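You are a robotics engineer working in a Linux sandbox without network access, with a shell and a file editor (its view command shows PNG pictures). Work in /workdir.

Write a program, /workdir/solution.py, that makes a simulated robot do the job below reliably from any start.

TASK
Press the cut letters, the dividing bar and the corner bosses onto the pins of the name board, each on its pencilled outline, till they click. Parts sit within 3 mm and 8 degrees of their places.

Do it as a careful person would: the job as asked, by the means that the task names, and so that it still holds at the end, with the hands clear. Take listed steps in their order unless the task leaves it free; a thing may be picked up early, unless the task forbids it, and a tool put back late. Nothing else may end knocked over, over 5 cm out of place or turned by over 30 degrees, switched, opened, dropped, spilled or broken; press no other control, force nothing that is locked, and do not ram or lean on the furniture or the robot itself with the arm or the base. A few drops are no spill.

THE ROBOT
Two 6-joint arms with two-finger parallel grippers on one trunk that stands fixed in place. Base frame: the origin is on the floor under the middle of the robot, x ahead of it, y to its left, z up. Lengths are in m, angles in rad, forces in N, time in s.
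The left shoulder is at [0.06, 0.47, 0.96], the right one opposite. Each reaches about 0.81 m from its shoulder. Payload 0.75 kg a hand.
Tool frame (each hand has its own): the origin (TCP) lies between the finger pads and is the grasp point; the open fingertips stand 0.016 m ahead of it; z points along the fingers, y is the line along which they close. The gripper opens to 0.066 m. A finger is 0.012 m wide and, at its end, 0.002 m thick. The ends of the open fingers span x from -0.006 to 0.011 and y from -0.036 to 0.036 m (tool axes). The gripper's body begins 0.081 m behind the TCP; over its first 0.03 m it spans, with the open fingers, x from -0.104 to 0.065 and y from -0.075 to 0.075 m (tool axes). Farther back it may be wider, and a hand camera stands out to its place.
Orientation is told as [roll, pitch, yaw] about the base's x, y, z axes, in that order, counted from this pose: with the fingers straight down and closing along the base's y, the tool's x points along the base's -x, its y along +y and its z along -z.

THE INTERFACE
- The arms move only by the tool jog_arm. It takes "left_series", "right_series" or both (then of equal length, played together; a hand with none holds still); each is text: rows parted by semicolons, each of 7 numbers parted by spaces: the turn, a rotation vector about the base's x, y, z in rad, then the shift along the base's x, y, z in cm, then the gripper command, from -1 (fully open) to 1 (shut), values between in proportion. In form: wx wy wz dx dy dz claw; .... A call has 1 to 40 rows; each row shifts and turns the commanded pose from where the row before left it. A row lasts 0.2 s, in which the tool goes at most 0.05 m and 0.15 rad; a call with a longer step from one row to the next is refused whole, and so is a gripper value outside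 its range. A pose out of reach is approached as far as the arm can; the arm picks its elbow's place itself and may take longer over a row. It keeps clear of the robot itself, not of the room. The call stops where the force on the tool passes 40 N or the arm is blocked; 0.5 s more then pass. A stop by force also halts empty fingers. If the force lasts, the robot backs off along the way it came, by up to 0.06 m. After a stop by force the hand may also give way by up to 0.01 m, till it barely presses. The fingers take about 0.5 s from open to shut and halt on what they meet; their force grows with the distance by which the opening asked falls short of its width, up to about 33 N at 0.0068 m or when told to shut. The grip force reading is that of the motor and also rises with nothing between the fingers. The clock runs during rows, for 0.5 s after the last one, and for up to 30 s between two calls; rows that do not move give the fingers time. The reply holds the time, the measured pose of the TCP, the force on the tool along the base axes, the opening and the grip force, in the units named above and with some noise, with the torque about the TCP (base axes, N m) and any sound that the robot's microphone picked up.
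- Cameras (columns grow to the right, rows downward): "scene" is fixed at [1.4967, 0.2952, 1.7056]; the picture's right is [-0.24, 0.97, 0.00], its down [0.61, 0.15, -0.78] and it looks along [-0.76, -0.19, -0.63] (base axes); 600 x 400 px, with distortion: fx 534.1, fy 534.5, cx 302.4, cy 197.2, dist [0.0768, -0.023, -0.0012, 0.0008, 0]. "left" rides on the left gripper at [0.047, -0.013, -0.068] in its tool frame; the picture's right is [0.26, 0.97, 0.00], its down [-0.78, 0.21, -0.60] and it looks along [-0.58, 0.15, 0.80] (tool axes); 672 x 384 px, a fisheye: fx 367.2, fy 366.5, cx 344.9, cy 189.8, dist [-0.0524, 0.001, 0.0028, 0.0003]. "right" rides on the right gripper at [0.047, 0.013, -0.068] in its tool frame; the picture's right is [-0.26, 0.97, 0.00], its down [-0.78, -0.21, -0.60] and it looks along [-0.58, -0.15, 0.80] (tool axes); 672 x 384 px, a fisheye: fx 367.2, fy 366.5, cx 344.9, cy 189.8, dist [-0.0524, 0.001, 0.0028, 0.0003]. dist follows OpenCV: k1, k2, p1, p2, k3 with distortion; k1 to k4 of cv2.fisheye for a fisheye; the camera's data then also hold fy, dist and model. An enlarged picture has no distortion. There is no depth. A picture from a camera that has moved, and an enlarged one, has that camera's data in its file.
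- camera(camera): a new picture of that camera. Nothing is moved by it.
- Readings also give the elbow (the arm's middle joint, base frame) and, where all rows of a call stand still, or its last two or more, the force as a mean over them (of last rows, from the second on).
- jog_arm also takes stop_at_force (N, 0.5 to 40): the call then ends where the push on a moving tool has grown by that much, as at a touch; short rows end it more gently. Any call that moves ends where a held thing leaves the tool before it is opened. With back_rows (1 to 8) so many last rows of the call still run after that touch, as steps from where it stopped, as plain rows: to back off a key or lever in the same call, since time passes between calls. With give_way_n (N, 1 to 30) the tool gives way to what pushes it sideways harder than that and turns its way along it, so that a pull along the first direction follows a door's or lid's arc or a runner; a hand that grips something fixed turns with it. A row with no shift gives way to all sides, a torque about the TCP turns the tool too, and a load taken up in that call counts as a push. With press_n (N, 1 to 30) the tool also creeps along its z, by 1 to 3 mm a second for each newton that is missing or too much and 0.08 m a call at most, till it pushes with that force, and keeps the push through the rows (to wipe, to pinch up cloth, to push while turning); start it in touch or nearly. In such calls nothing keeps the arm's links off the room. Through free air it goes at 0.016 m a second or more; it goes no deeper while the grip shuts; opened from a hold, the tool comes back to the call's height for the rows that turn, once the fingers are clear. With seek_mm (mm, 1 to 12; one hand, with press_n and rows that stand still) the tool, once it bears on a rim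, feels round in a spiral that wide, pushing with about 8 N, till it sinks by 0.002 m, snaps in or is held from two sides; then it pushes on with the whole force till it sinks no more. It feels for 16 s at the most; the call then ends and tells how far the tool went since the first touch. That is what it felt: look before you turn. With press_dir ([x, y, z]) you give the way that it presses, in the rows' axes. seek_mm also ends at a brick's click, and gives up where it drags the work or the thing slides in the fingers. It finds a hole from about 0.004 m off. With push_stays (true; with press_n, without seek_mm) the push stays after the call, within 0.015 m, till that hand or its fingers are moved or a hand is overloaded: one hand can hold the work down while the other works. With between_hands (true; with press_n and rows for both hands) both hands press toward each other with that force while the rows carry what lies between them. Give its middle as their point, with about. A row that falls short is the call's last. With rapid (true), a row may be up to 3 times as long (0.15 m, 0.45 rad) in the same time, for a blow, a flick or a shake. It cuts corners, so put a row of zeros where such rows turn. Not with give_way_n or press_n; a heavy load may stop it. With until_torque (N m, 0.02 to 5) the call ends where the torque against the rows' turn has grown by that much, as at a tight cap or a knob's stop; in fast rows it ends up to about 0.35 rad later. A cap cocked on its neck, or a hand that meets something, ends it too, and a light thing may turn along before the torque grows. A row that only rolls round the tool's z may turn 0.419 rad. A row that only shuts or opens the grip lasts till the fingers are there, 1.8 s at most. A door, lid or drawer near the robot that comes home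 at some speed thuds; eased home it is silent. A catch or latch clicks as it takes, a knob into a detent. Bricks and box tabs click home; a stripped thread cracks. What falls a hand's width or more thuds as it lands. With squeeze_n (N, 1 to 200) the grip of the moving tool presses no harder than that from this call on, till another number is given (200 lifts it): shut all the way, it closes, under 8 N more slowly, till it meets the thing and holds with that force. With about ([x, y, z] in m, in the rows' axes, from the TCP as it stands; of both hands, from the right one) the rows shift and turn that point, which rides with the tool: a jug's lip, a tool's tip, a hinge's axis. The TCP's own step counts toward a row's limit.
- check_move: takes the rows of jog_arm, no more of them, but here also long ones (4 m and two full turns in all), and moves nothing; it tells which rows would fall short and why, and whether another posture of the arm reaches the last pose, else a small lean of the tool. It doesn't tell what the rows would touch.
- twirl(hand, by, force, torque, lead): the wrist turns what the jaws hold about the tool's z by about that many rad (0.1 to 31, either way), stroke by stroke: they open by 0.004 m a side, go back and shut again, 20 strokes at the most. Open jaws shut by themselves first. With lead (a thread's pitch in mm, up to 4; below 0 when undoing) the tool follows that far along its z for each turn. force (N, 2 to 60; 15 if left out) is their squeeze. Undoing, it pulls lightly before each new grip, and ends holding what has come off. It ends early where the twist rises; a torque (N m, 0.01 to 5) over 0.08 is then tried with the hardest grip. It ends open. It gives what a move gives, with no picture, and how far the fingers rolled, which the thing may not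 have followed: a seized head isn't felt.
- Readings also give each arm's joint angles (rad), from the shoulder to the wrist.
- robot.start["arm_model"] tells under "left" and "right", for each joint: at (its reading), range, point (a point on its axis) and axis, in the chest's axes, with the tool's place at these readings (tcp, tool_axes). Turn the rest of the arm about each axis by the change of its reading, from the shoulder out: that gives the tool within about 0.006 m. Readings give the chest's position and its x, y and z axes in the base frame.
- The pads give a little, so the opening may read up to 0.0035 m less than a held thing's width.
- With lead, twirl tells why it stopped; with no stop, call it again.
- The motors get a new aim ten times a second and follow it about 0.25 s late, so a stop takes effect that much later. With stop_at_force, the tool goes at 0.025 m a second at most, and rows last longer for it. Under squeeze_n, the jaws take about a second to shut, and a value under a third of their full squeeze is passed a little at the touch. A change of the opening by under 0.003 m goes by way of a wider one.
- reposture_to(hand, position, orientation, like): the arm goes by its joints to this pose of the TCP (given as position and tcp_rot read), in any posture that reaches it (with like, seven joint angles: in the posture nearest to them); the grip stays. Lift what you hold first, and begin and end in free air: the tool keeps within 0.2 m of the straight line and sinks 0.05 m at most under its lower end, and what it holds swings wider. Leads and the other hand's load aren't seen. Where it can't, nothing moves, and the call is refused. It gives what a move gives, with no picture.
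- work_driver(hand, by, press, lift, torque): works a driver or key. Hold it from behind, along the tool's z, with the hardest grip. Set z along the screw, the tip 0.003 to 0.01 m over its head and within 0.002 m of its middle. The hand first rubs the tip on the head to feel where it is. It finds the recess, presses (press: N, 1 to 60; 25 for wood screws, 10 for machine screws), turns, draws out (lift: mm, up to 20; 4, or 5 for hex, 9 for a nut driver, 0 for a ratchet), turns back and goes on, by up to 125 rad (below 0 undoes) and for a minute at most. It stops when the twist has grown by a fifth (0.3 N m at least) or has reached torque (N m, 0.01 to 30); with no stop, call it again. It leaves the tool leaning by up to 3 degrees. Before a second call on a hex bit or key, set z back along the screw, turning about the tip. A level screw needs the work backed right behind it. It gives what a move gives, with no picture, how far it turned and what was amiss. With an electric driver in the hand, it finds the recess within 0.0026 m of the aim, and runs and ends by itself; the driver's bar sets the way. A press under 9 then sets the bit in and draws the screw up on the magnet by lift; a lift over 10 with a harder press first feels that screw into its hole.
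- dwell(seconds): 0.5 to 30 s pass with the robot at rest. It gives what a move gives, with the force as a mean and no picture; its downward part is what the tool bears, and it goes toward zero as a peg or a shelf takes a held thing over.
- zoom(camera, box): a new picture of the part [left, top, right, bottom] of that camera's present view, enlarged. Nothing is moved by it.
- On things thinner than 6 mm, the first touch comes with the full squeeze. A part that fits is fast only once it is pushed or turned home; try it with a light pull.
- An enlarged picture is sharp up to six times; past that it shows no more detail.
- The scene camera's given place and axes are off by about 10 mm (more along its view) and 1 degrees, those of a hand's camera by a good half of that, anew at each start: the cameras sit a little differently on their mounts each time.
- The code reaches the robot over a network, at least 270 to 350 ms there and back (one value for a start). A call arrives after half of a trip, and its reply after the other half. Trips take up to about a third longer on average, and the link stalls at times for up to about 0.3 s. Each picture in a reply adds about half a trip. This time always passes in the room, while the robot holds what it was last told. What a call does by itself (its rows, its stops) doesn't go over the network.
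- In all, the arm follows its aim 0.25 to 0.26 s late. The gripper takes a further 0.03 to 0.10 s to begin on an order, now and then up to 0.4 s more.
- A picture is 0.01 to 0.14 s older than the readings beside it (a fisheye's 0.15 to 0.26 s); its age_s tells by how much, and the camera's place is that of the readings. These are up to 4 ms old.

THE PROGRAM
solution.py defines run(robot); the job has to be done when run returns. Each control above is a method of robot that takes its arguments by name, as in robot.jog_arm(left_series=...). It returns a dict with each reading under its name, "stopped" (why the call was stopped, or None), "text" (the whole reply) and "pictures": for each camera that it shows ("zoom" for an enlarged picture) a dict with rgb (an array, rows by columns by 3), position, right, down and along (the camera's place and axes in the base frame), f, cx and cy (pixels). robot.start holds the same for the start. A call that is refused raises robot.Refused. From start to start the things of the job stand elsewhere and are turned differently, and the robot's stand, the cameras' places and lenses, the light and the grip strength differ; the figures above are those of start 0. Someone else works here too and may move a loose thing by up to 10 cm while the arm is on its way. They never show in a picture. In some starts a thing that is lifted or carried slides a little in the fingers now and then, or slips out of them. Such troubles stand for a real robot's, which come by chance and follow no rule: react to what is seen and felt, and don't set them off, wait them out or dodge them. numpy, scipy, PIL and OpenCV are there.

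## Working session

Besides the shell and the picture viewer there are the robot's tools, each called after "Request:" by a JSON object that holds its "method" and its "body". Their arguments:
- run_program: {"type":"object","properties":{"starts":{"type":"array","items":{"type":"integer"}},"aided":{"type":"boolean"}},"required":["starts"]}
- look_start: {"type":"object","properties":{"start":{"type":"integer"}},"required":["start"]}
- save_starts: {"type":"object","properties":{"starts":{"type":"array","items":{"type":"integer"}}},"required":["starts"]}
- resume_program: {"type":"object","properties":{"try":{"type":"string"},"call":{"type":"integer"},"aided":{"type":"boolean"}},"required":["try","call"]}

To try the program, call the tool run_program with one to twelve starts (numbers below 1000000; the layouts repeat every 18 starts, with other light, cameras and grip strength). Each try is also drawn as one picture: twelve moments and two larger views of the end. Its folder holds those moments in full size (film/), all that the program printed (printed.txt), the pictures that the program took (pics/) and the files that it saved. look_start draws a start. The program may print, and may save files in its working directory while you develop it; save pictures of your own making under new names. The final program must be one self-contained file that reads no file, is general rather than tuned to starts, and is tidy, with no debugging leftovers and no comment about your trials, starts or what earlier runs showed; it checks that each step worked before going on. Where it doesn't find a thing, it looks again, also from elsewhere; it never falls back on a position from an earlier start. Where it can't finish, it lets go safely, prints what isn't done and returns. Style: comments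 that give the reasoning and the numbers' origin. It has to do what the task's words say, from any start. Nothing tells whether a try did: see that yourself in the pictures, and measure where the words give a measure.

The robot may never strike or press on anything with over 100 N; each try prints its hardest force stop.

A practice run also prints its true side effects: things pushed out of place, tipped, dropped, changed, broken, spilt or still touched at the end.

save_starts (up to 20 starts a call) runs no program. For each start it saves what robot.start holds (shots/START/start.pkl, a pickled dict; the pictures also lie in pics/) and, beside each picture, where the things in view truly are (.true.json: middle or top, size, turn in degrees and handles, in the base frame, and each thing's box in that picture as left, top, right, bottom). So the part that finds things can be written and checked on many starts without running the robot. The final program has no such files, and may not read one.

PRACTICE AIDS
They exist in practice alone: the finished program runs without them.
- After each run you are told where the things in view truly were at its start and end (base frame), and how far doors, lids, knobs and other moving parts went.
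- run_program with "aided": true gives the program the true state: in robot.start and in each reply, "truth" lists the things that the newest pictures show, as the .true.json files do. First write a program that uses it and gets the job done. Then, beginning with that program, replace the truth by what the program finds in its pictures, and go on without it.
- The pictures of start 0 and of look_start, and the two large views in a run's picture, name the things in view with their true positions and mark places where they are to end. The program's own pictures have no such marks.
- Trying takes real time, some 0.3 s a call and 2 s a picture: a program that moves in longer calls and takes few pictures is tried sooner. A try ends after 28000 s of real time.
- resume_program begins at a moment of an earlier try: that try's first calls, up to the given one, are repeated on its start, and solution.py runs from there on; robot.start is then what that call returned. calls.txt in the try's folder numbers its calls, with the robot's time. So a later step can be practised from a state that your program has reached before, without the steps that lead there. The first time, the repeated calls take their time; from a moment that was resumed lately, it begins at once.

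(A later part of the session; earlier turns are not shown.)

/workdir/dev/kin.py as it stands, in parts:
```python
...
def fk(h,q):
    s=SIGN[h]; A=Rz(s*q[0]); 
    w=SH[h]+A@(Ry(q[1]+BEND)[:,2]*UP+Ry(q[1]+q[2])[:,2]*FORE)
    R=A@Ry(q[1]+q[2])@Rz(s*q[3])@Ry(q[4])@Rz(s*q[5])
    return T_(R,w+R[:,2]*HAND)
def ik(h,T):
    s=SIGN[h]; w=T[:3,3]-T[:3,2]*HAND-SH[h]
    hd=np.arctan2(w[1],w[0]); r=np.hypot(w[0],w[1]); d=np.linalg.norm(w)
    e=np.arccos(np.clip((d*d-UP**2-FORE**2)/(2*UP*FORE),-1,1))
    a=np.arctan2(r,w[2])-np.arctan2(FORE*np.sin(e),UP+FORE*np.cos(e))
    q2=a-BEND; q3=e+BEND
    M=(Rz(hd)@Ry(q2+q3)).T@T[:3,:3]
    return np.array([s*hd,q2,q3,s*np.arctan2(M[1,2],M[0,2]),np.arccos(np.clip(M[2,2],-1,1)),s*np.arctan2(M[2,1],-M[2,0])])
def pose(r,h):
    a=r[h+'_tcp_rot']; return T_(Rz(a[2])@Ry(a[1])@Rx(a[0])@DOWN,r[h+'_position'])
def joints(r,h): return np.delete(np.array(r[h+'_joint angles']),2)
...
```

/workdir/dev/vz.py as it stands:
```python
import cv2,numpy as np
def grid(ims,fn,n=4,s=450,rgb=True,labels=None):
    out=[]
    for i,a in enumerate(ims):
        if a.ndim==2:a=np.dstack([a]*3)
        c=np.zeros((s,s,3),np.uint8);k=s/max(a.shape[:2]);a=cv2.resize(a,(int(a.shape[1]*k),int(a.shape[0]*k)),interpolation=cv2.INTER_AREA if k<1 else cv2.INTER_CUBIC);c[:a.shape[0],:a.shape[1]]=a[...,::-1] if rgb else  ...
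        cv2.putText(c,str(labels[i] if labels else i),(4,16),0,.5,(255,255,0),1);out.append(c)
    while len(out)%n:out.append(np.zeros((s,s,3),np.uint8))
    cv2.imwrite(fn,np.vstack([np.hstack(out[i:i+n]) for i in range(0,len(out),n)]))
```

Request:
{"method": "run_program", "body": {"starts": [17], "aided": true}}

```text
start 17: the program ran to its end; ended at 388 s after 183 calls; force stops 2, the hardest at 70 N; side effects: none; picture: runs/005_start17/film.png
truly, at the start (base frame, m): name board middle [0.466, 0.184, 0.75], turned -93.0 degrees; cut letter middle [0.455, -0.115, 0.746], turned -96.0 degrees; cut letter middle [0.484, 0.491, 0.746], turned -116.0 degrees; cut letter middle [0.366, -0.078, 0.746], turned -106.0 degrees; cut letter middle [0.451, -0.038, 0.746], turned -98.0 degrees; cut letter middle [0.625, 0.046, 0.746], turned -106.0 degrees; cut letter middle [0.38, 0.559, 0.746], turned 140.0 degrees; cut letter middle [0.475, 0.606, 0.746], turned -49.0 degrees; cut letter middle [0.371, 0.489, 0.746], turned -55.0 degrees; dividing bar middle [0.496, -0.26, 0.746], turned 174.0 degrees; corner boss middle [0.532, -0.011, 0.748], turned 164.0 degrees; corner boss middle [0.591, -0.16, 0.748], turned 105.0 degrees; corner boss middle [0.498, 0.382, 0.748], turned -165.0 degrees; corner boss middle [0.466, 0.422, 0.748], turned -84.0 degrees
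truly, at the end (base frame, m): name board middle [0.438, 0.144, 0.75], turned -99.0 degrees; cut letter middle [0.455, -0.115, 0.746], turned -96.0 degrees; cut letter middle [0.484, 0.491, 0.746], turned -116.0 degrees; cut letter middle [0.366, -0.078, 0.746], turned -106.0 degrees; cut letter middle [0.448, -0.055, 0.746], turned -81.0 degrees; cut letter middle [0.625, 0.046, 0.746], turned -106.0 degrees; cut letter middle [0.38, 0.559, 0.746], turned 140.0 degrees; cut letter middle [0.475, 0.606, 0.746], turned -49.0 degrees; cut letter middle [0.371, 0.489, 0.746], turned -55.0 degrees; dividing bar middle [0.496, -0.26, 0.746], turned 174.0 degrees; corner boss middle [0.524, -0.049, 0.748], turned -137.0 degrees; corner boss middle [0.591, -0.16, 0.748], turned 105.0 degrees; corner boss middle [0.498, 0.382, 0.748], turned -165.0 degrees; corner boss middle [0.466, 0.422, 0.748], turned -84.0 degrees; set square middle [0.643, 0.376, 0.741], turned 102.0 degrees; clip jaw middle [0.62, 0.537, 0.754], turned to -0.0 degrees (shut 0.0, open 40.0)
truly, parts that move: clip jaw turns from 0 (shut) to 40 (open) degrees: -0 at the start, -0 to -0 on the way, -0 at the end
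, -0.6]
right_wrist_torque: [0.06, 0.01, 0.01]
right_grip_width: 0.0658
right_finger_force: 0.2
right_joint angles: [0.202, -0.445, 0.0, 2.094, 0.257, 1.787, 0.077]
right_elbow: [-0.0134, -0.4852, 1.2555]
left joints allow a turn about the tool's z of: [2.618, -3.316]
chest position: [-0.0001, -0.0001, 0.9599]
chest axes: [[1.0, -0.0001, 0.0001], [0.0001, 1.0, 0.0001], [-0.0001, -0.0001, 1.0]]
stops so far: 2, the hardest at 70 N
stopped in row 4 (left hand): the force on the tool passed its limit at 70 N (the readings are from after the stop); the commanded pose is now the measured one
 t 377.7 err mm [-5.1  4.1 -4.9] dq mrad [-12.2  -0.4  29.6  23.  -34.4 -13. ] q [ 0.239  0.469  2.054  0.068  0.517 -0.3  ] F [-1.8, 1.2, 9.1] w 0.0
 t 378.9 err mm [-8.3  5.  -4.6] dq mrad [ -9.8  -5.4  36.9  13.7 -28.8 -14.4] q [ 0.262  0.469  2.053  0.054  0.525 -0.278] F [-3.1, 1.1, -0.2] w 0.0
{'name': 'name board', 'centre': [0.438, 0.144, 0.75], 'size': [0.32, 0.19, 0.021], 'yaw': -99.0, 'tilt': 0, 'foot_top_z': [0.74, 0.761]}
 t 380.3 err mm [-8.9  5.5 -3.7] dq mrad [-10.1  -9.6  40.3  13.3 -28.2 -13.2] q [ 0.281  0.469  2.047  0.051  0.529 -0.251] F [-4.8, 3.1, -0.1] w 0.0
{'name': 'name board', 'centre': [0.438, 0.144, 0.75], 'size': [0.32, 0.19, 0.021], 'yaw': -99.0, 'tilt': 0, 'foot_top_z': [0.74, 0.761]}
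 t 381.5 err mm [-7.5  6.  -1.9] dq mrad [-11.  -15.   42.   10.2 -32.2 -10.2] q [ 0.3    0.469  2.039  0.047  0.531 -0.23 ] F [-6.4, 2.5, 2.6] w 0.0
{'name': 'name board', 'centre': [0.438, 0.144, 0.75], 'size': [0.32, 0.19, 0.021], 'yaw': -99.0, 'tilt': 0, 'foot_top_z': [0.74, 0.761]}
 t 382.8 err mm [-6.1  5.5 -0.9] dq mrad [-10.4 -15.7  38.   10.  -29.5  -9.4] q [ 0.321  0.475  2.023  0.042  0.539 -0.206] F [-7.1, 3.8, 2.3] w 0.0
{'name': 'name board', 'centre': [0.438, 0.144, 0.75], 'size': [0.32, 0.19, 0.021], 'yaw': -99.0, 'tilt': 0, 'foot_top_z': [0.74, 0.761]}
 t 384.0 err mm [-5.9  6.4 -1. ] dq mrad [-12.3 -15.9  39.    9.9 -30.3 -11.1] q [ 0.34   0.48   2.012  0.037  0.543 -0.182] F [-7.7, 2.8, 2.8] w 0.0
{'name': 'name board', 'centre': [0.438, 0.144, 0.75], 'size': [0.32, 0.19, 0.021], 'yaw': -99.0, 'tilt': 0, 'foot_top_z': [0.74, 0.761]}
 t 385.3 err mm [-7.1  7.3 -0.7] dq mrad [-11.8 -20.1  45.8   5.5 -33.4  -6.9] q [ 0.358  0.483  2.005  0.031  0.548 -0.159] F [-6.9, 3.6, 2.1] w 0.0
{'name': 'name board', 'centre': [0.438, 0.144, 0.75], 'size': [0.32, 0.19, 0.021], 'yaw': -99.0, 'tilt': 0, 'foot_top_z': [0.74, 0.761]}
real 263.8578414916992 57
```

```bash
cd /workdir; grep -n -E "STOPPED|stopped|out of reach|left_position|right_position|left_joint|right_joint|^time" runs/005_start17/printed.txt | cut -c1-250; python3 - <<'E'
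import sys;sys.path.insert(0,'dev')
from kin import *
np.set_printoptions(suppress=True,linewidth=200,precision=3)
D=pickle.load(open('runs/005_start17/D.pkl','rb'))
for i,d in enumerate(D):
    if d['tag']=='pose':
        h=d['h'];m=pose(d['r'],h);print(i,h,d['r']['time'],np.round((m-d['cmd'])[:3,3]*1e3),np.round((joints(d['r'],h)-ik(h,d['cmd']))*1e3),joints(d['r'],h),[k[:40] for k in d['r'] if 'reach' in k])
E
```

```text
1:STOPPED time: 173.7
2:left_position: [0.3976, 0.1489, 0.7684]
9:left_joint angles: [0.831, 0.546, 0.0, 1.909, -0.473, 0.37, -2.321]
11:right_position: [0.2892, -0.023, 1.0468]
18:right_joint angles: [1.098, 0.572, 0.0, 0.773, -0.003, 1.81, 1.094]
24:stopped in row 5 (left hand): the force on the tool passed its limit at 40 N (the readings are from after the stop); the commanded pose is now the measured one
26:STOPPED time: 377.7
27:left_position: [0.4309, 0.3731, 0.7571]
33:left_joint angles: [0.239, 0.469, 0.0, 2.054, 0.068, 0.517, -0.3]
35:right_position: [0.2128, -0.3882, 1.0483]
41:right_joint angles: [0.202, -0.445, 0.0, 2.094, 0.257, 1.787, 0.077]
47:stopped in row 4 (left hand): the force on the tool passed its limit at 70 N (the readings are from after the stop); the commanded pose is now the measured one
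4 left 26.4 [-7.  2.  3.] [ -3. -18.  23.  14.   3. -14.] [ 0.442  0.609  1.578 -0.216  1.232 -0.614] []
5 left 34.6 [-6.  1. -2.] [  5.   6. -11.  14.  40. -10.] [ 0.651  0.583  1.6   -0.305  0.757 -2.255] []
6 left 47.0 [-1.  3. -1.] [  4.  11. -22. -29.  38.  30.] [0.737 0.735 1.29  0.227 0.915 2.344] []
7 left 54.0 [-2.  4. -2.] [ -3.  -6.  18. -14.  -5.  10.] [0.337 0.906 1.115 0.602 1.47  0.988] []
8 left 65.8 [-1.  5. -2.] [ -6.   7. -16.  33.  40. -42.] [ 0.897  0.681  1.405 -0.445  0.747 -2.189] []
9 left 79.8 [-5.  1.  1.] [  8. -11.   0. -89.   1. 100.] [0.246 0.339 2.087 1.004 0.408 1.623] []
10 left 84.4 [-3.  2. -1.] [  3. -11.  21. -11. -13.  14.] [0.412 0.782 1.232 0.524 1.445 0.967] []
11 left 95.1 [-6.  2.  1.] [  1.  -3.  -6.  17.  40. -21.] [ 0.508  0.485  1.785 -0.269  0.712 -2.25 ] []
12 left 98.0 [-1.  2. -5.] [ -8.  24. -25.  52.  34. -59.] [ 0.642  0.225  2.152 -0.576  0.641 -1.745] []
13 left 101.8 [-1.  3. -6.] [ -6.  16. -15.  24.  19. -28.] [ 1.073  0.85   1.138 -0.653  1.121 -1.531] []
14 left 104.7 [ -5.   2. -17.] [  4.  35. -16.  53.  18. -47.] [ 0.979  0.576  1.738 -0.942  0.59  -1.592] []
15 left 119.0 [-4.  3. -1.] [  2.  -3.  -5. -42.  35.  41.] [0.66  0.295 2.032 0.237 0.379 2.74 ] []
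16 left 130.5 [-5. -1.  2.] [  2.  -3.  -6.  23.  17. -23.] [ 0.888  0.506  1.726 -0.592  1.267 -0.885] []
17 left 141.5 [-6.  5. -4.] [  6.  -5.  11. -52.   8.  56.] [0.588 0.6   1.581 0.674 0.627 1.93 ] []
18 left 144.9 [-6.  3. -5.] [  6.  13.  -6. -58.  31.  58.] [0.45  0.271 2.224 0.253 0.375 2.609] []
19 left 148.5 [-4.  0. -1.] [ 11.   3. -11. -52.  18.  55.] [0.703 0.653 1.477 0.56  0.691 2.026] []
20 left 161.2 [-5.  2. -3.] [  6.   5. -11.  50.  44. -48.] [ 0.716  0.454  1.822 -0.553  0.391 -2.323] []
21 left 164.7 [-3.  4. -0.] [ -6.   1.  -6.  23.  27. -29.] [ 0.74   0.525  1.723 -0.365  0.827 -1.761] []
22 left 167.7 [-3.  4. -2.] [ -4.   3.  -4.  26.  21. -23.] [ 1.044  0.887  1.093 -0.555  1.234 -1.388] []
23 left 173.7 [ -6.   5. -53.] [   5.  118.   18. -109.  -97.  113.] [ 0.831  0.546  1.909 -0.473  0.37  -2.321] []
24 left 188.4 [-11.   4. -48.] [   6.  102.   44.   74. -116.  -77.] [0.356 0.422 2.053 0.389 0.328 2.464] []
25 left 192.5 [ -0.   8. -42.] [  -5.   53.   52.    9. -103.  -28.] [0.71  0.867 1.234 0.377 0.958 1.709] []
30 right 225.3 [-44. -52.  74.] [ 135. -386.  431. -570. -122.  883.] [ 1.038  0.588  1.372 -0.042  0.677  3.056] []
31 right 227.9 [-44. -49.  54.] [ 130. -351.  421. -556. -163.  873.] [0.958 0.588 1.401 0.037 0.651 2.943] []
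32 right 240.7 [-43. -47.  74.] [  99.  -82. -102. -183.  511.  461.] [ 1.134  0.728  0.97  -0.339  1.459 -2.222] []
33 right 243.6 [-44. -47.  72.] [ 104. -154.   18. -262.  451.  550.] [ 1.079  0.859  0.805 -0.456  1.175 -2.272] []
34 right 249.0 [-44.   9. 120.] [  199.    89.  -582.  -469.   619. -4884.] [ 1.038  1.019  0.267 -0.302  1.581 -2.145] ['right hand out of reach, approached as f']
35 right 251.9 [-44.   4.  94.] [  205.  -154.   -84.  -766.   318. -4414.] [ 1.072  0.806  0.944 -0.271  0.923 -2.061] []
36 right 254.6 [-40.   5.  99.] [  216.  -206.   -24.  -811.   129. -4325.] [ 1.077  0.595  1.189 -0.124  0.815 -2.316] []
37 right 260.8 [-73.  29. 111.] [  66. -313.  278.  232. -243. -623.] [ 1.073  0.571  1.351 -0.201  0.426 -3.026] []
38 right 268.7 [-71.   1. 158.] [  314.    23.  -649.  -950.   819. -2601.] [ 1.192  1.052  0.248 -0.382  1.529 -0.394] ['right hand out of reach, approached as f']
39 right 271.5 [-67.   1. 138.] [  330.  -186.  -138.  -851.   428. -2631.] [ 1.196  0.773  0.831 -0.386  1.339 -0.546] []
40 right 273.6 [-87. -36. 135.] [  245.    23.  -540.  -548.   904. -3436.] [ 1.206  1.045  0.229 -0.429  1.689 -0.508] ['right hand out of reach, approached as f']
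41 right 276.4 [-87. -35. 113.] [  278.  -123.  -212.  -643.   776. -3163.] [ 1.285  0.712  0.946 -0.436  1.337 -0.356] []
42 right 285.2 [-94. -43. 216.] [  60. -665.  605. -520. -409.  521.] [ 1.143  0.206  1.817 -0.925  0.033 -2.032] ['right hand out of reach, approached as f']
43 right 299.0 [-94. -44. 124.] [ -81. -485.  610.  664.  -64. -511.] [0.845 0.393 1.566 0.894 0.981 1.904] []
44 right 306.6 [-81. -23. 110.] [  -74.   314. -1083.   766.  1339.  2995.] [1.026 1.072 0.22  0.154 2.051 0.984] []
45 right 308.1 [-143.  -21.  100.] [  40.   72. -514.  487.  906. 3197.] [1.026 1.072 0.218 0.154 2.049 0.984] ['right hand out of reach, approached as f']
46 right 316.8 [-109.  -19.   37.] [  189.  -341.   764.  2596.  -448. -2436.] [1.107 0.548 1.883 2.918 0.229 0.089] []
47 right 329.9 [-108.  -21.   42.] [ 304. -242.  527. -706.   39.  831.] [ 1.393  0.742  1.395 -1.11   0.998 -1.379] ['right hand out of reach, approached as f']
48 right 331.4 [-119.    8.   47.] [ 355.  -75.  126. -561.  434.  867.] [ 1.393  0.744  1.391 -1.112  0.998 -1.379] ['right hand out of reach, approached as f']
49 right 345.8 [-119.    5.   40.] [ 224. -426.  842. -566. -796.  449.] [ 0.988  0.595  1.641 -0.241  0.03   2.979] []
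50 right 360.0 [-123.    5.   45.] [ 345. -258.  434. -583.  -84.  571.] [ 1.34   0.642  1.426 -0.714  0.92  -2.091] []
51 right 363.4 [-118.    7.   43.] [ 292.  -49.  113. -349.  349.  212.] [ 1.36   0.965  0.916 -0.981  1.428 -1.621] []
```

View /workdir/runs/005_start17/film.png

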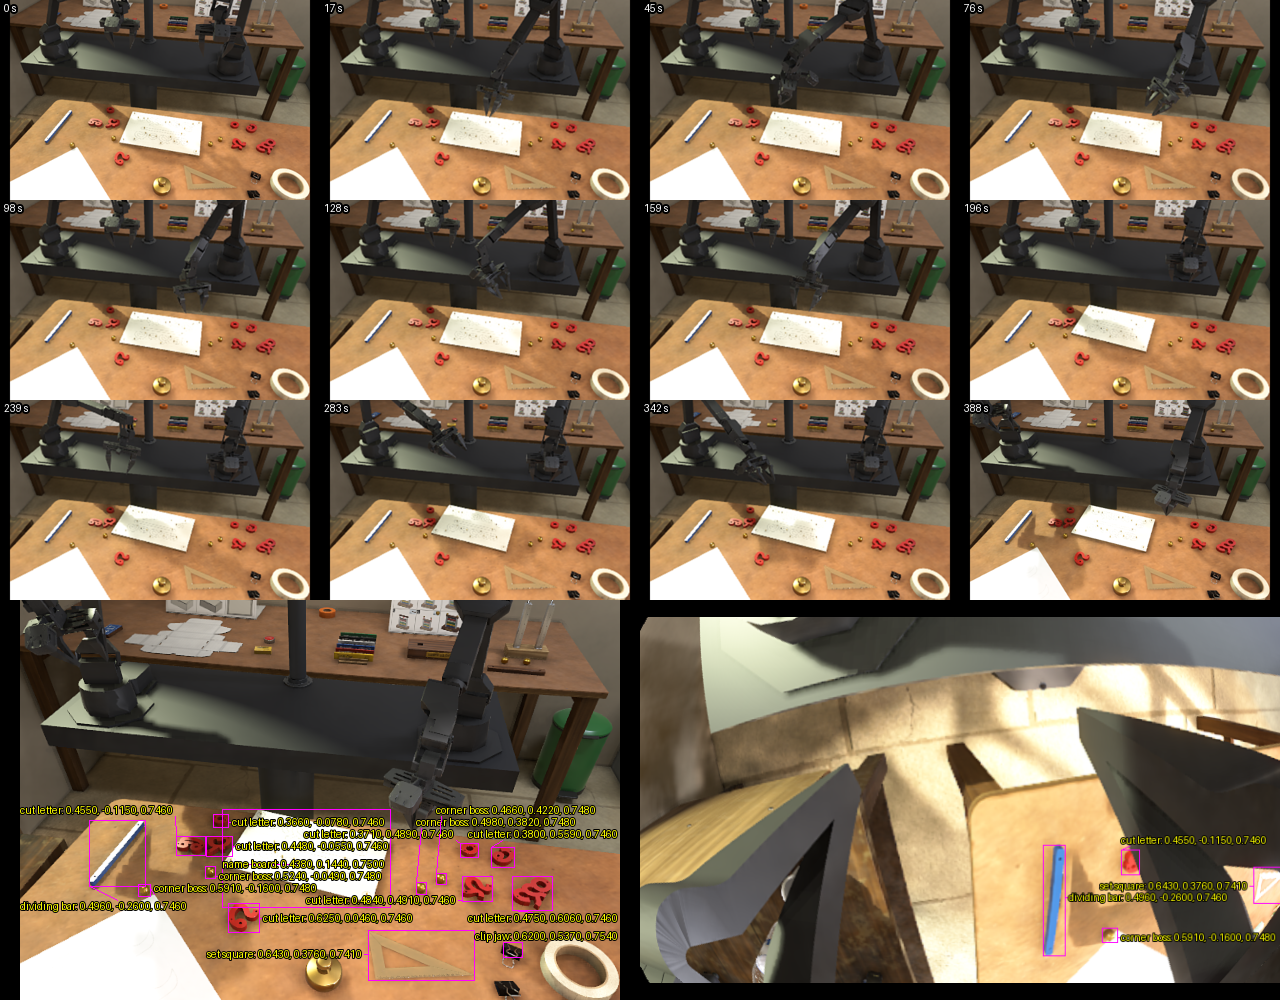

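```bash
cd /workdir/dev
python3 - <<'E'
from kin import *
np.set_printoptions(suppress=True,linewidth=200,precision=3)
D=pickle.load(open('../runs/005_start17/D.pkl','rb'))
q0=ik('left',D[22]['cmd']);q1=ik('left',D[23]['cmd'])
print([round(fk('left',q0+(q1-q0)*k)[2,3],3) for k in np.linspace(0,1,9)],q0,q1)
from vz import *
I=[0,1,2,3,26,28,52,54]
ims=[D[i]['pic']['rgb'] for i in I[:6]]+[D[i]['pic']['rgb'][120:280,220:380] for i in I[6:]]
grid(ims,'../v/a.png',4,440,labels=I)
print([D[i]['r'][D[i]['h']+'_grip_width'] for i in (0,1,2,3,26,27,28,29)])
E
```

```text
[np.float64(0.813), np.float64(0.812), np.float64(0.812), np.float64(0.812), np.float64(0.813), np.float64(0.814), np.float64(0.816), np.float64(0.818), np.float64(0.821)] [ 1.048  0.884  1.097 -0.581  1.213 -1.365] [ 0.826  0.428  1.891 -0.364  0.467 -2.434]
[0.0663, 0.0461, 0.0259, 0.0131, 0.0659, 0.046, 0.0259, 0.013]
```

View /workdir/v/a.png

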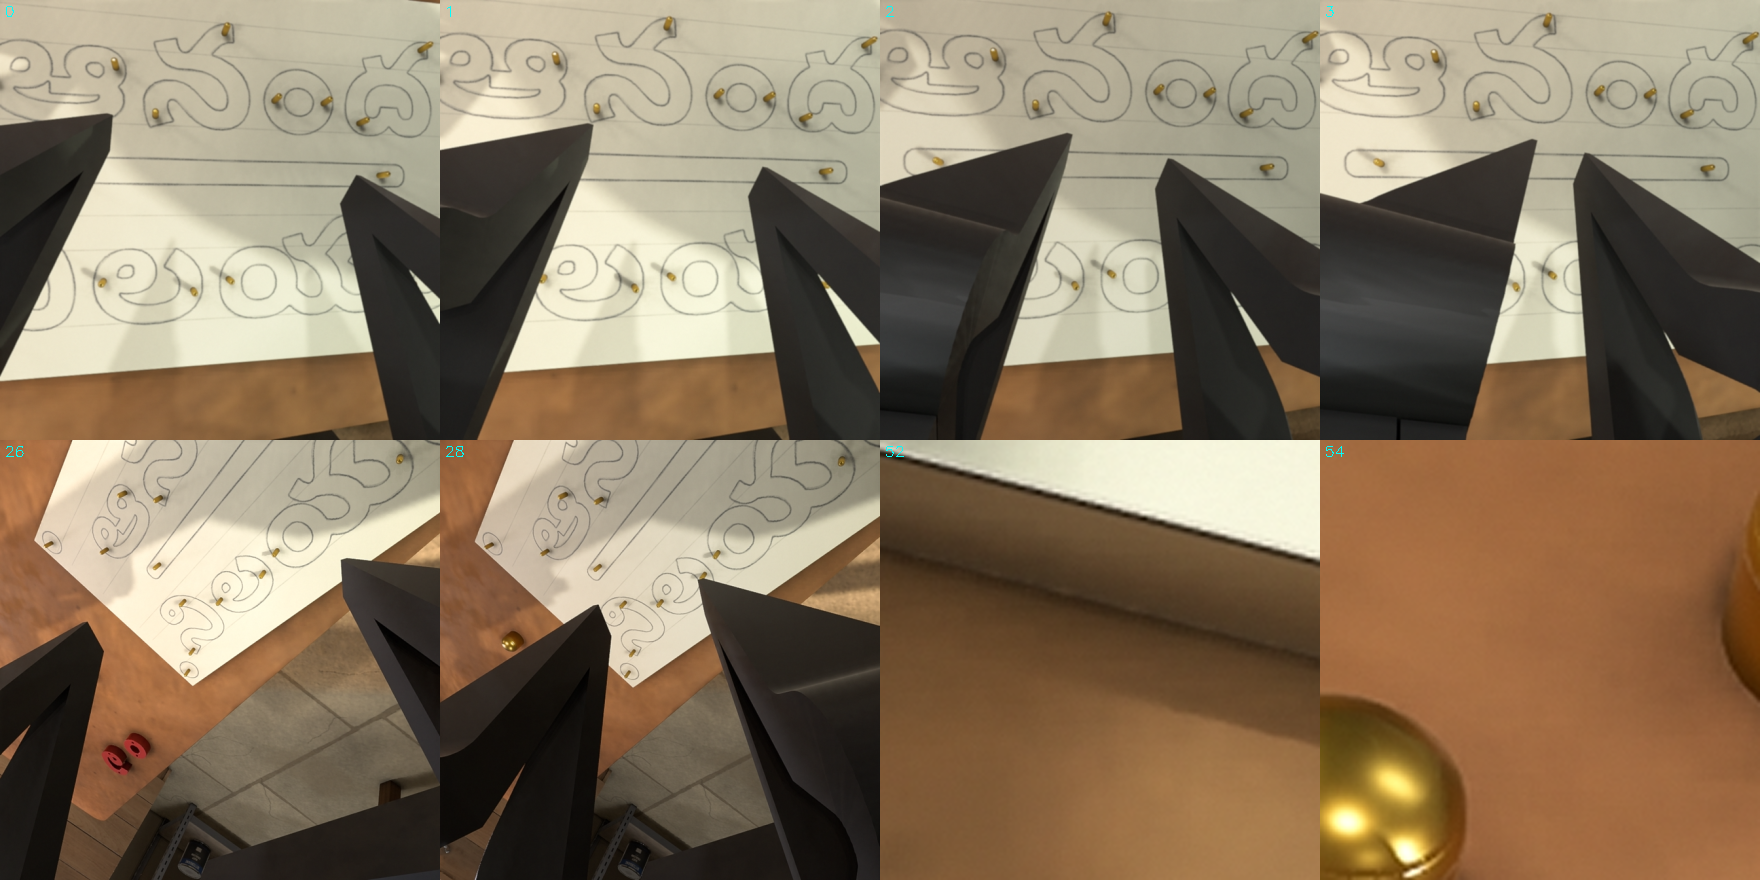

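```bash
cd /workdir/dev; awk '$2>163 && $2<176' ../runs/005_start17/calls.txt; cat > e4.py <<'E'
def run(robot):
    print(robot.start['text'])
    print(robot.dwell(seconds=1)['text'])
E
cat kin.py e4.py > ../solution.py
```

```text
68 164.7 s jog_arm
69 165.0 s zoom
70 167.7 s jog_arm
71 168.0 s zoom
72 169.4 s jog_arm
73 171.9 s jog_arm
74 173.7 s jog_arm
75 174.1 s zoom
76 175.5 s jog_arm
```

Request:
{"method": "resume_program", "body": {"try": "005_start17", "call": 73}}

```text
start 17: the program ran to its end; ended at 174 s after 1 calls; force stops 0; side effects: none; picture: runs/006_start17/film.png
truly, at the start (base frame, m): name board middle [0.466, 0.184, 0.75], turned -93.0 degrees; cut letter middle [0.455, -0.115, 0.746], turned -96.0 degrees; cut letter middle [0.484, 0.491, 0.746], turned -116.0 degrees; cut letter middle [0.366, -0.078, 0.746], turned -106.0 degrees; cut letter middle [0.451, -0.038, 0.746], turned -98.0 degrees; cut letter middle [0.625, 0.046, 0.746], turned -106.0 degrees; cut letter middle [0.38, 0.559, 0.746], turned 140.0 degrees; cut letter middle [0.475, 0.606, 0.746], turned -49.0 degrees; cut letter middle [0.371, 0.489, 0.746], turned -55.0 degrees; dividing bar middle [0.496, -0.26, 0.746], turned 174.0 degrees; corner boss middle [0.532, -0.011, 0.748], turned 164.0 degrees; corner boss middle [0.591, -0.16, 0.748], turned 105.0 degrees; corner boss middle [0.498, 0.382, 0.748], turned -165.0 degrees; corner boss middle [0.466, 0.422, 0.748], turned -84.0 degrees
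truly, at the end (base frame, m): name board middle [0.466, 0.184, 0.75], turned -93.0 degrees; cut letter middle [0.455, -0.115, 0.746], turned -96.0 degrees; cut letter middle [0.484, 0.491, 0.746], turned -116.0 degrees; cut letter middle [0.366, -0.078, 0.746], turned -106.0 degrees; cut letter middle [0.451, -0.038, 0.746], turned -98.0 degrees; cut letter middle [0.625, 0.046, 0.746], turned -106.0 degrees; cut letter middle [0.38, 0.559, 0.746], turned 140.0 degrees; cut letter middle [0.475, 0.606, 0.746], turned -49.0 degrees; cut letter middle [0.371, 0.489, 0.746], turned -55.0 degrees; dividing bar middle [0.496, -0.26, 0.746], turned 174.0 degrees; corner boss middle [0.532, -0.011, 0.748], turned 164.0 degrees; corner boss middle [0.591, -0.16, 0.748], turned 105.0 degrees; corner boss middle [0.498, 0.382, 0.748], turned -165.0 degrees; corner boss middle [0.466, 0.422, 0.748], turned -84.0 degrees; paper weight middle [0.715, 0.215, 0.763], turned 90.0 degrees; set square middle [0.643, 0.376, 0.741], turned 102.0 degrees
truly, parts that move: clip jaw turns from 0 (shut) to 40 (open) degrees: -0 at the start, -0 to -0 on the way, -0 at the end
time: 171.9
left_position: [0.3849, 0.1611, 0.8294]
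left_tcp_rot: [-0.021, 0.365, 2.726]
left_force: [5.2, -6.1, -1.8]
left_wrist_torque: [0.08, 0.06, 0.02]
left_grip_width: 0.0663
left_finger_force: 0.0
left_joint angles: [0.834, 0.367, 0.0, 1.948, -0.335, 0.525, -2.456]
left_elbow: [0.169, 0.3513, 1.22]
right_position: [0.2892, -0.023, 1.0468]
right_tcp_rot: [-0.014, 0.004, 0.004]
right_force: [0.1, -0.2, -0.3]
right_wrist_torque: [0.04, 0.01, 0.01]
right_grip_width: 0.0659
right_finger_force: 0.2
right_joint angles: [1.098, 0.572, 0.0, 0.773, -0.003, 1.81, 1.094]
right_elbow: [0.1568, -0.282, 1.1818]
left joints allow a turn about the tool's z of: [0.524, -5.411]
chest position: [0.0, -0.0, 0.9599]
chest axes: [[1.0, 0.0, 0.0], [0.0, 1.0, 0.0], [0.0, 0.0, 1.0]]
time: 173.8
left_position: [0.3842, 0.162, 0.8294]
left_tcp_rot: [-0.021, 0.367, 2.724]
left_force: [5.5, -5.3, -3.6]
left_mean force: [5.36, -6.15, -2.63]
left_wrist_torque: [0.11, 0.08, 0.1]
left_grip_width: 0.0663
left_finger_force: 0.1
left_joint angles: [0.833, 0.361, 0.0, 1.953, -0.337, 0.522, -2.456]
left_elbow: [0.1686, 0.3502, 1.2176]
right_position: [0.2892, -0.0229, 1.0468]
right_tcp_rot: [-0.014, 0.004, 0.004]
right_force: [-0.3, -0.2, 0.5]
right_mean force: [0.15, -0.29, -0.04]
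right_wrist_torque: [-0.03, -0.01, -0.02]
right_grip_width: 0.0659
right_finger_force: 0.0
right_joint angles: [1.098, 0.572, 0.0, 0.773, -0.003, 1.81, 1.094]
right_elbow: [0.1568, -0.282, 1.1818]
chest position: [0.0, -0.0, 0.9599]
chest axes: [[1.0, 0.0, 0.0], [0.0, 1.0, 0.0], [0.0, 0.0, 1.0]]
```

Request:
{"method": "resume_program", "body": {"try": "005_start17", "call": 72}}

```text
start 17: the program ran to its end; ended at 172 s after 1 calls; force stops 0; side effects: none; picture: runs/007_start17/film.png
truly, at the start (base frame, m): name board middle [0.466, 0.184, 0.75], turned -93.0 degrees; cut letter middle [0.455, -0.115, 0.746], turned -96.0 degrees; cut letter middle [0.484, 0.491, 0.746], turned -116.0 degrees; cut letter middle [0.366, -0.078, 0.746], turned -106.0 degrees; cut letter middle [0.451, -0.038, 0.746], turned -98.0 degrees; cut letter middle [0.625, 0.046, 0.746], turned -106.0 degrees; cut letter middle [0.38, 0.559, 0.746], turned 140.0 degrees; cut letter middle [0.475, 0.606, 0.746], turned -49.0 degrees; cut letter middle [0.371, 0.489, 0.746], turned -55.0 degrees; dividing bar middle [0.496, -0.26, 0.746], turned 174.0 degrees; corner boss middle [0.532, -0.011, 0.748], turned 164.0 degrees; corner boss middle [0.591, -0.16, 0.748], turned 105.0 degrees; corner boss middle [0.498, 0.382, 0.748], turned -165.0 degrees; corner boss middle [0.466, 0.422, 0.748], turned -84.0 degrees
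truly, at the end (base frame, m): name board middle [0.466, 0.184, 0.75], turned -93.0 degrees; cut letter middle [0.455, -0.115, 0.746], turned -96.0 degrees; cut letter middle [0.484, 0.491, 0.746], turned -116.0 degrees; cut letter middle [0.366, -0.078, 0.746], turned -106.0 degrees; cut letter middle [0.451, -0.038, 0.746], turned -98.0 degrees; cut letter middle [0.625, 0.046, 0.746], turned -106.0 degrees; cut letter middle [0.38, 0.559, 0.746], turned 140.0 degrees; cut letter middle [0.475, 0.606, 0.746], turned -49.0 degrees; cut letter middle [0.371, 0.489, 0.746], turned -55.0 degrees; dividing bar middle [0.496, -0.26, 0.746], turned 174.0 degrees; corner boss middle [0.532, -0.011, 0.748], turned 164.0 degrees; corner boss middle [0.591, -0.16, 0.748], turned 105.0 degrees; corner boss middle [0.498, 0.382, 0.748], turned -165.0 degrees; corner boss middle [0.466, 0.422, 0.748], turned -84.0 degrees; paper weight middle [0.715, 0.215, 0.763], turned 90.0 degrees; set square middle [0.643, 0.376, 0.741], turned 102.0 degrees
truly, parts that move: clip jaw turns from 0 (shut) to 40 (open) degrees: -0 at the start, -0 to -0 on the way, -0 at the end
time: 169.4
left_position: [0.4183, 0.0529, 0.8203]
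left_tcp_rot: [-0.065, 0.52, -2.662]
left_force: [-2.4, 4.5, -2.4]
left_wrist_torque: [-0.16, -0.08, -0.1]
left_grip_width: 0.0663
left_finger_force: 0.0
left_joint angles: [1.044, 0.887, 0.0, 1.061, -0.548, 1.286, -1.421]
left_elbow: [0.195, 0.2393, 1.105]
left hand out of reach, approached as far as the arm can: row 2 (row 2: the arm would meet the other arm; short by 0.028 m and 0.0 rad)
right_position: [0.2892, -0.023, 1.0468]
right_tcp_rot: [-0.014, 0.004, 0.004]
right_force: [0.2, -0.1, -0.2]
right_wrist_torque: [0.04, 0.01, 0.01]
right_grip_width: 0.0659
right_finger_force: 0.2
right_joint angles: [1.098, 0.572, 0.0, 0.773, -0.003, 1.81, 1.094]
right_elbow: [0.1568, -0.282, 1.1818]
left joints allow a turn about the tool's z of: [1.571, -4.363]
chest position: [0.0, -0.0, 0.9599]
chest axes: [[1.0, 0.0, 0.0], [0.0, 1.0, 0.0], [0.0, 0.0, 1.0]]
time: 171.3
left_position: [0.4187, 0.0525, 0.8211]
left_tcp_rot: [-0.063, 0.52, -2.662]
left_force: [-0.9, 3.4, -4.1]
left_mean force: [-1.73, 3.51, -3.2]
left_wrist_torque: [-0.14, -0.12, -0.06]
left_grip_width: 0.0663
left_finger_force: 0.1
left_joint angles: [1.044, 0.885, 0.0, 1.059, -0.548, 1.288, -1.421]
left_elbow: [0.195, 0.2393, 1.105]
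right_position: [0.2892, -0.023, 1.0468]
right_tcp_rot: [-0.014, 0.004, 0.004]
right_force: [-0.1, 0.1, -0.5]
right_mean force: [-0.06, -0.01, 0.17]
right_wrist_torque: [0.04, 0.0, 0.02]
right_grip_width: 0.0659
right_finger_force: 0.1
right_joint angles: [1.098, 0.572, 0.0, 0.773, -0.003, 1.81, 1.094]
right_elbow: [0.1568, -0.282, 1.1818]
chest position: [0.0, -0.0, 0.9599]
chest axes: [[1.0, 0.0, 0.0], [0.0, 1.0, 0.0], [0.0, 0.0, 1.0]]
```

```bash
mkdir -p /workdir/src; cd /workdir/dev
cat > gen_drawing.py <<'E'
import pickle,numpy as np,cv2,textwrap
L,V=pickle.load(open('model1.pkl','rb'));pins=pickle.load(open('pins.pkl','rb'))[:,:2]*1e3
names=['aa','na','o','da','ni','la','ya','o']
def dp(c,e):
    return cv2.approxPolyDP(c.astype(np.float32)[:,None],e,True)[:,0]
out=[];n=0
for i,(nm,l) in enumerate(zip(names,L)):
    c0=np.round((l[0].min(0)+l[0].max(0))/2,1)
    if nm=='o':
        c0=np.round(pins[2*i:2*i+2].mean(0),1)
        for c in l:
            r=c-c0;a=np.arctan2(r[:,1],r[:,0]);o=np.argsort(a);f=lambda t:np.interp(t,a[o],np.hypot(*r[o].T),period=2*np.pi);t=np.linspace(0,np.pi,7)
            print('o',c0,np.round(f(t),2),np.round(f(t+np.pi),2))
    print(nm,c0)
    if i==7:continue
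    s=f"    '{nm}': dict(\n        holes={[tuple(float(v) for v in np.round(p-c0,1)) for p in pins[2*i:2*i+2]]},\n        loops=[\n"
    for c in l:
        q=np.round((dp(c,.075)-c0)*10).astype(int);n+=len(q)
        t=textwrap.wrap(' '.join(f'{x},{y}' for x,y in q),84)
        s+='\n'.join(f"            '{x} '" if k<len(t)-1 else f"            '{x}'," for k,x in enumerate(t))+'\n'
    out.append(s+'        ]),')
open('letters.txt','w').write('LETTERS = {\n'+'\n'.join(out)+'\n}\n');print(n)
E
python3 gen_drawing.py; wc letters.txt; head -20 letters.txt
```

```text
aa [-81.4  39.1]
na [-17.3  47. ]
o [34.5 36.6] [18.6  17.96 16.92 16.43 16.89 17.72 18.48] [18.48 17.88 16.91 16.46 16.84 17.98 18.6 ]
o [34.5 36.6] [7.92 7.68 7.18 7.01 7.2  7.62 7.82] [7.82 7.62 7.12 6.98 7.24 7.71 7.92]
o [34.5 36.6]
da [85.9 47. ]
ni [-101.   -47.5]
la [-41.1 -54.9]
ya [ 38.3 -47.1]
o [109.3 -57.4] [18.59 18.01 16.9  16.41 16.81 17.89 18.52] [18.52 17.9  16.96 16.44 16.84 17.93 18.59]
o [109.3 -57.4] [7.9  7.7  7.18 6.87 7.13 7.61 7.93] [7.93 7.64 7.22 7.03 7.23 7.64 7.9 ]
o [109.3 -57.4]
968
  134  1116 10086 letters.txt
LETTERS = {
    'aa': dict(
        holes=[(-25.5, -0.4), (25.7, 8.8)],
        loops=[
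            '-296,70 -301,35 -299,11 -300,-1 -298,-13 -291,-42 -287,-53 -276,-74 -270,-84 '
            '-249,-106 -235,-117 -231,-122 -221,-128 -216,-132 -179,-151 -167,-155 -150,-158 '
            '-133,-165 -127,-165 -104,-172 -80,-173 -20,-180 76,-181 130,-175 171,-167 183,-166 '
            '223,-151 254,-133 275,-111 284,-95 290,-78 291,-66 290,-36 279,-14 271,-5 269,1 '
            '271,6 284,18 296,40 302,63 300,94 299,100 284,133 267,150 263,154 242,166 220,175 '
            '196,179 178,180 148,180 113,177 84,169 59,153 46,140 40,131 35,120 32,103 32,85 '
            '33,73 35,67 46,46 54,37 50,30 38,29 -23,30 -26,35 -26,46 -23,52 -22,64 -25,100 '
            '-39,134 -51,148 -60,156 -80,169 -97,175 -120,180 -156,180 -186,177 -197,174 -230,159 '
            '-239,152 -262,132 -273,119 -287,92',
            '-180,-31 -176,-28 -153,-30 -129,-30 -93,-24 -60,-9 -42,6 -36,4 -34,-2 -33,-26 '
            '-34,-38 -32,-43 -27,-46 39,-48 57,-47 123,-48 177,-44 179,-50 179,-56 175,-62 '
            '160,-72 137,-79 83,-86 -31,-86 -73,-82 -126,-70 -164,-52 -168,-49 -181,-36',
            '129,92 138,99 149,103 173,105 185,101 194,94 199,89 202,84 202,65 200,59 192,49 '
            '183,40 177,39 158,43 142,51 129,64 126,75 125,81 126,87',
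            '-167,100 -161,102 -143,104 -131,102 -126,99 -119,88 -117,82 -118,69 -119,63 -122,57 '
            '-127,52 -138,46 -150,44 -175,45 -187,48 -192,51 -194,56 -190,74 -180,89 -176,93',
```

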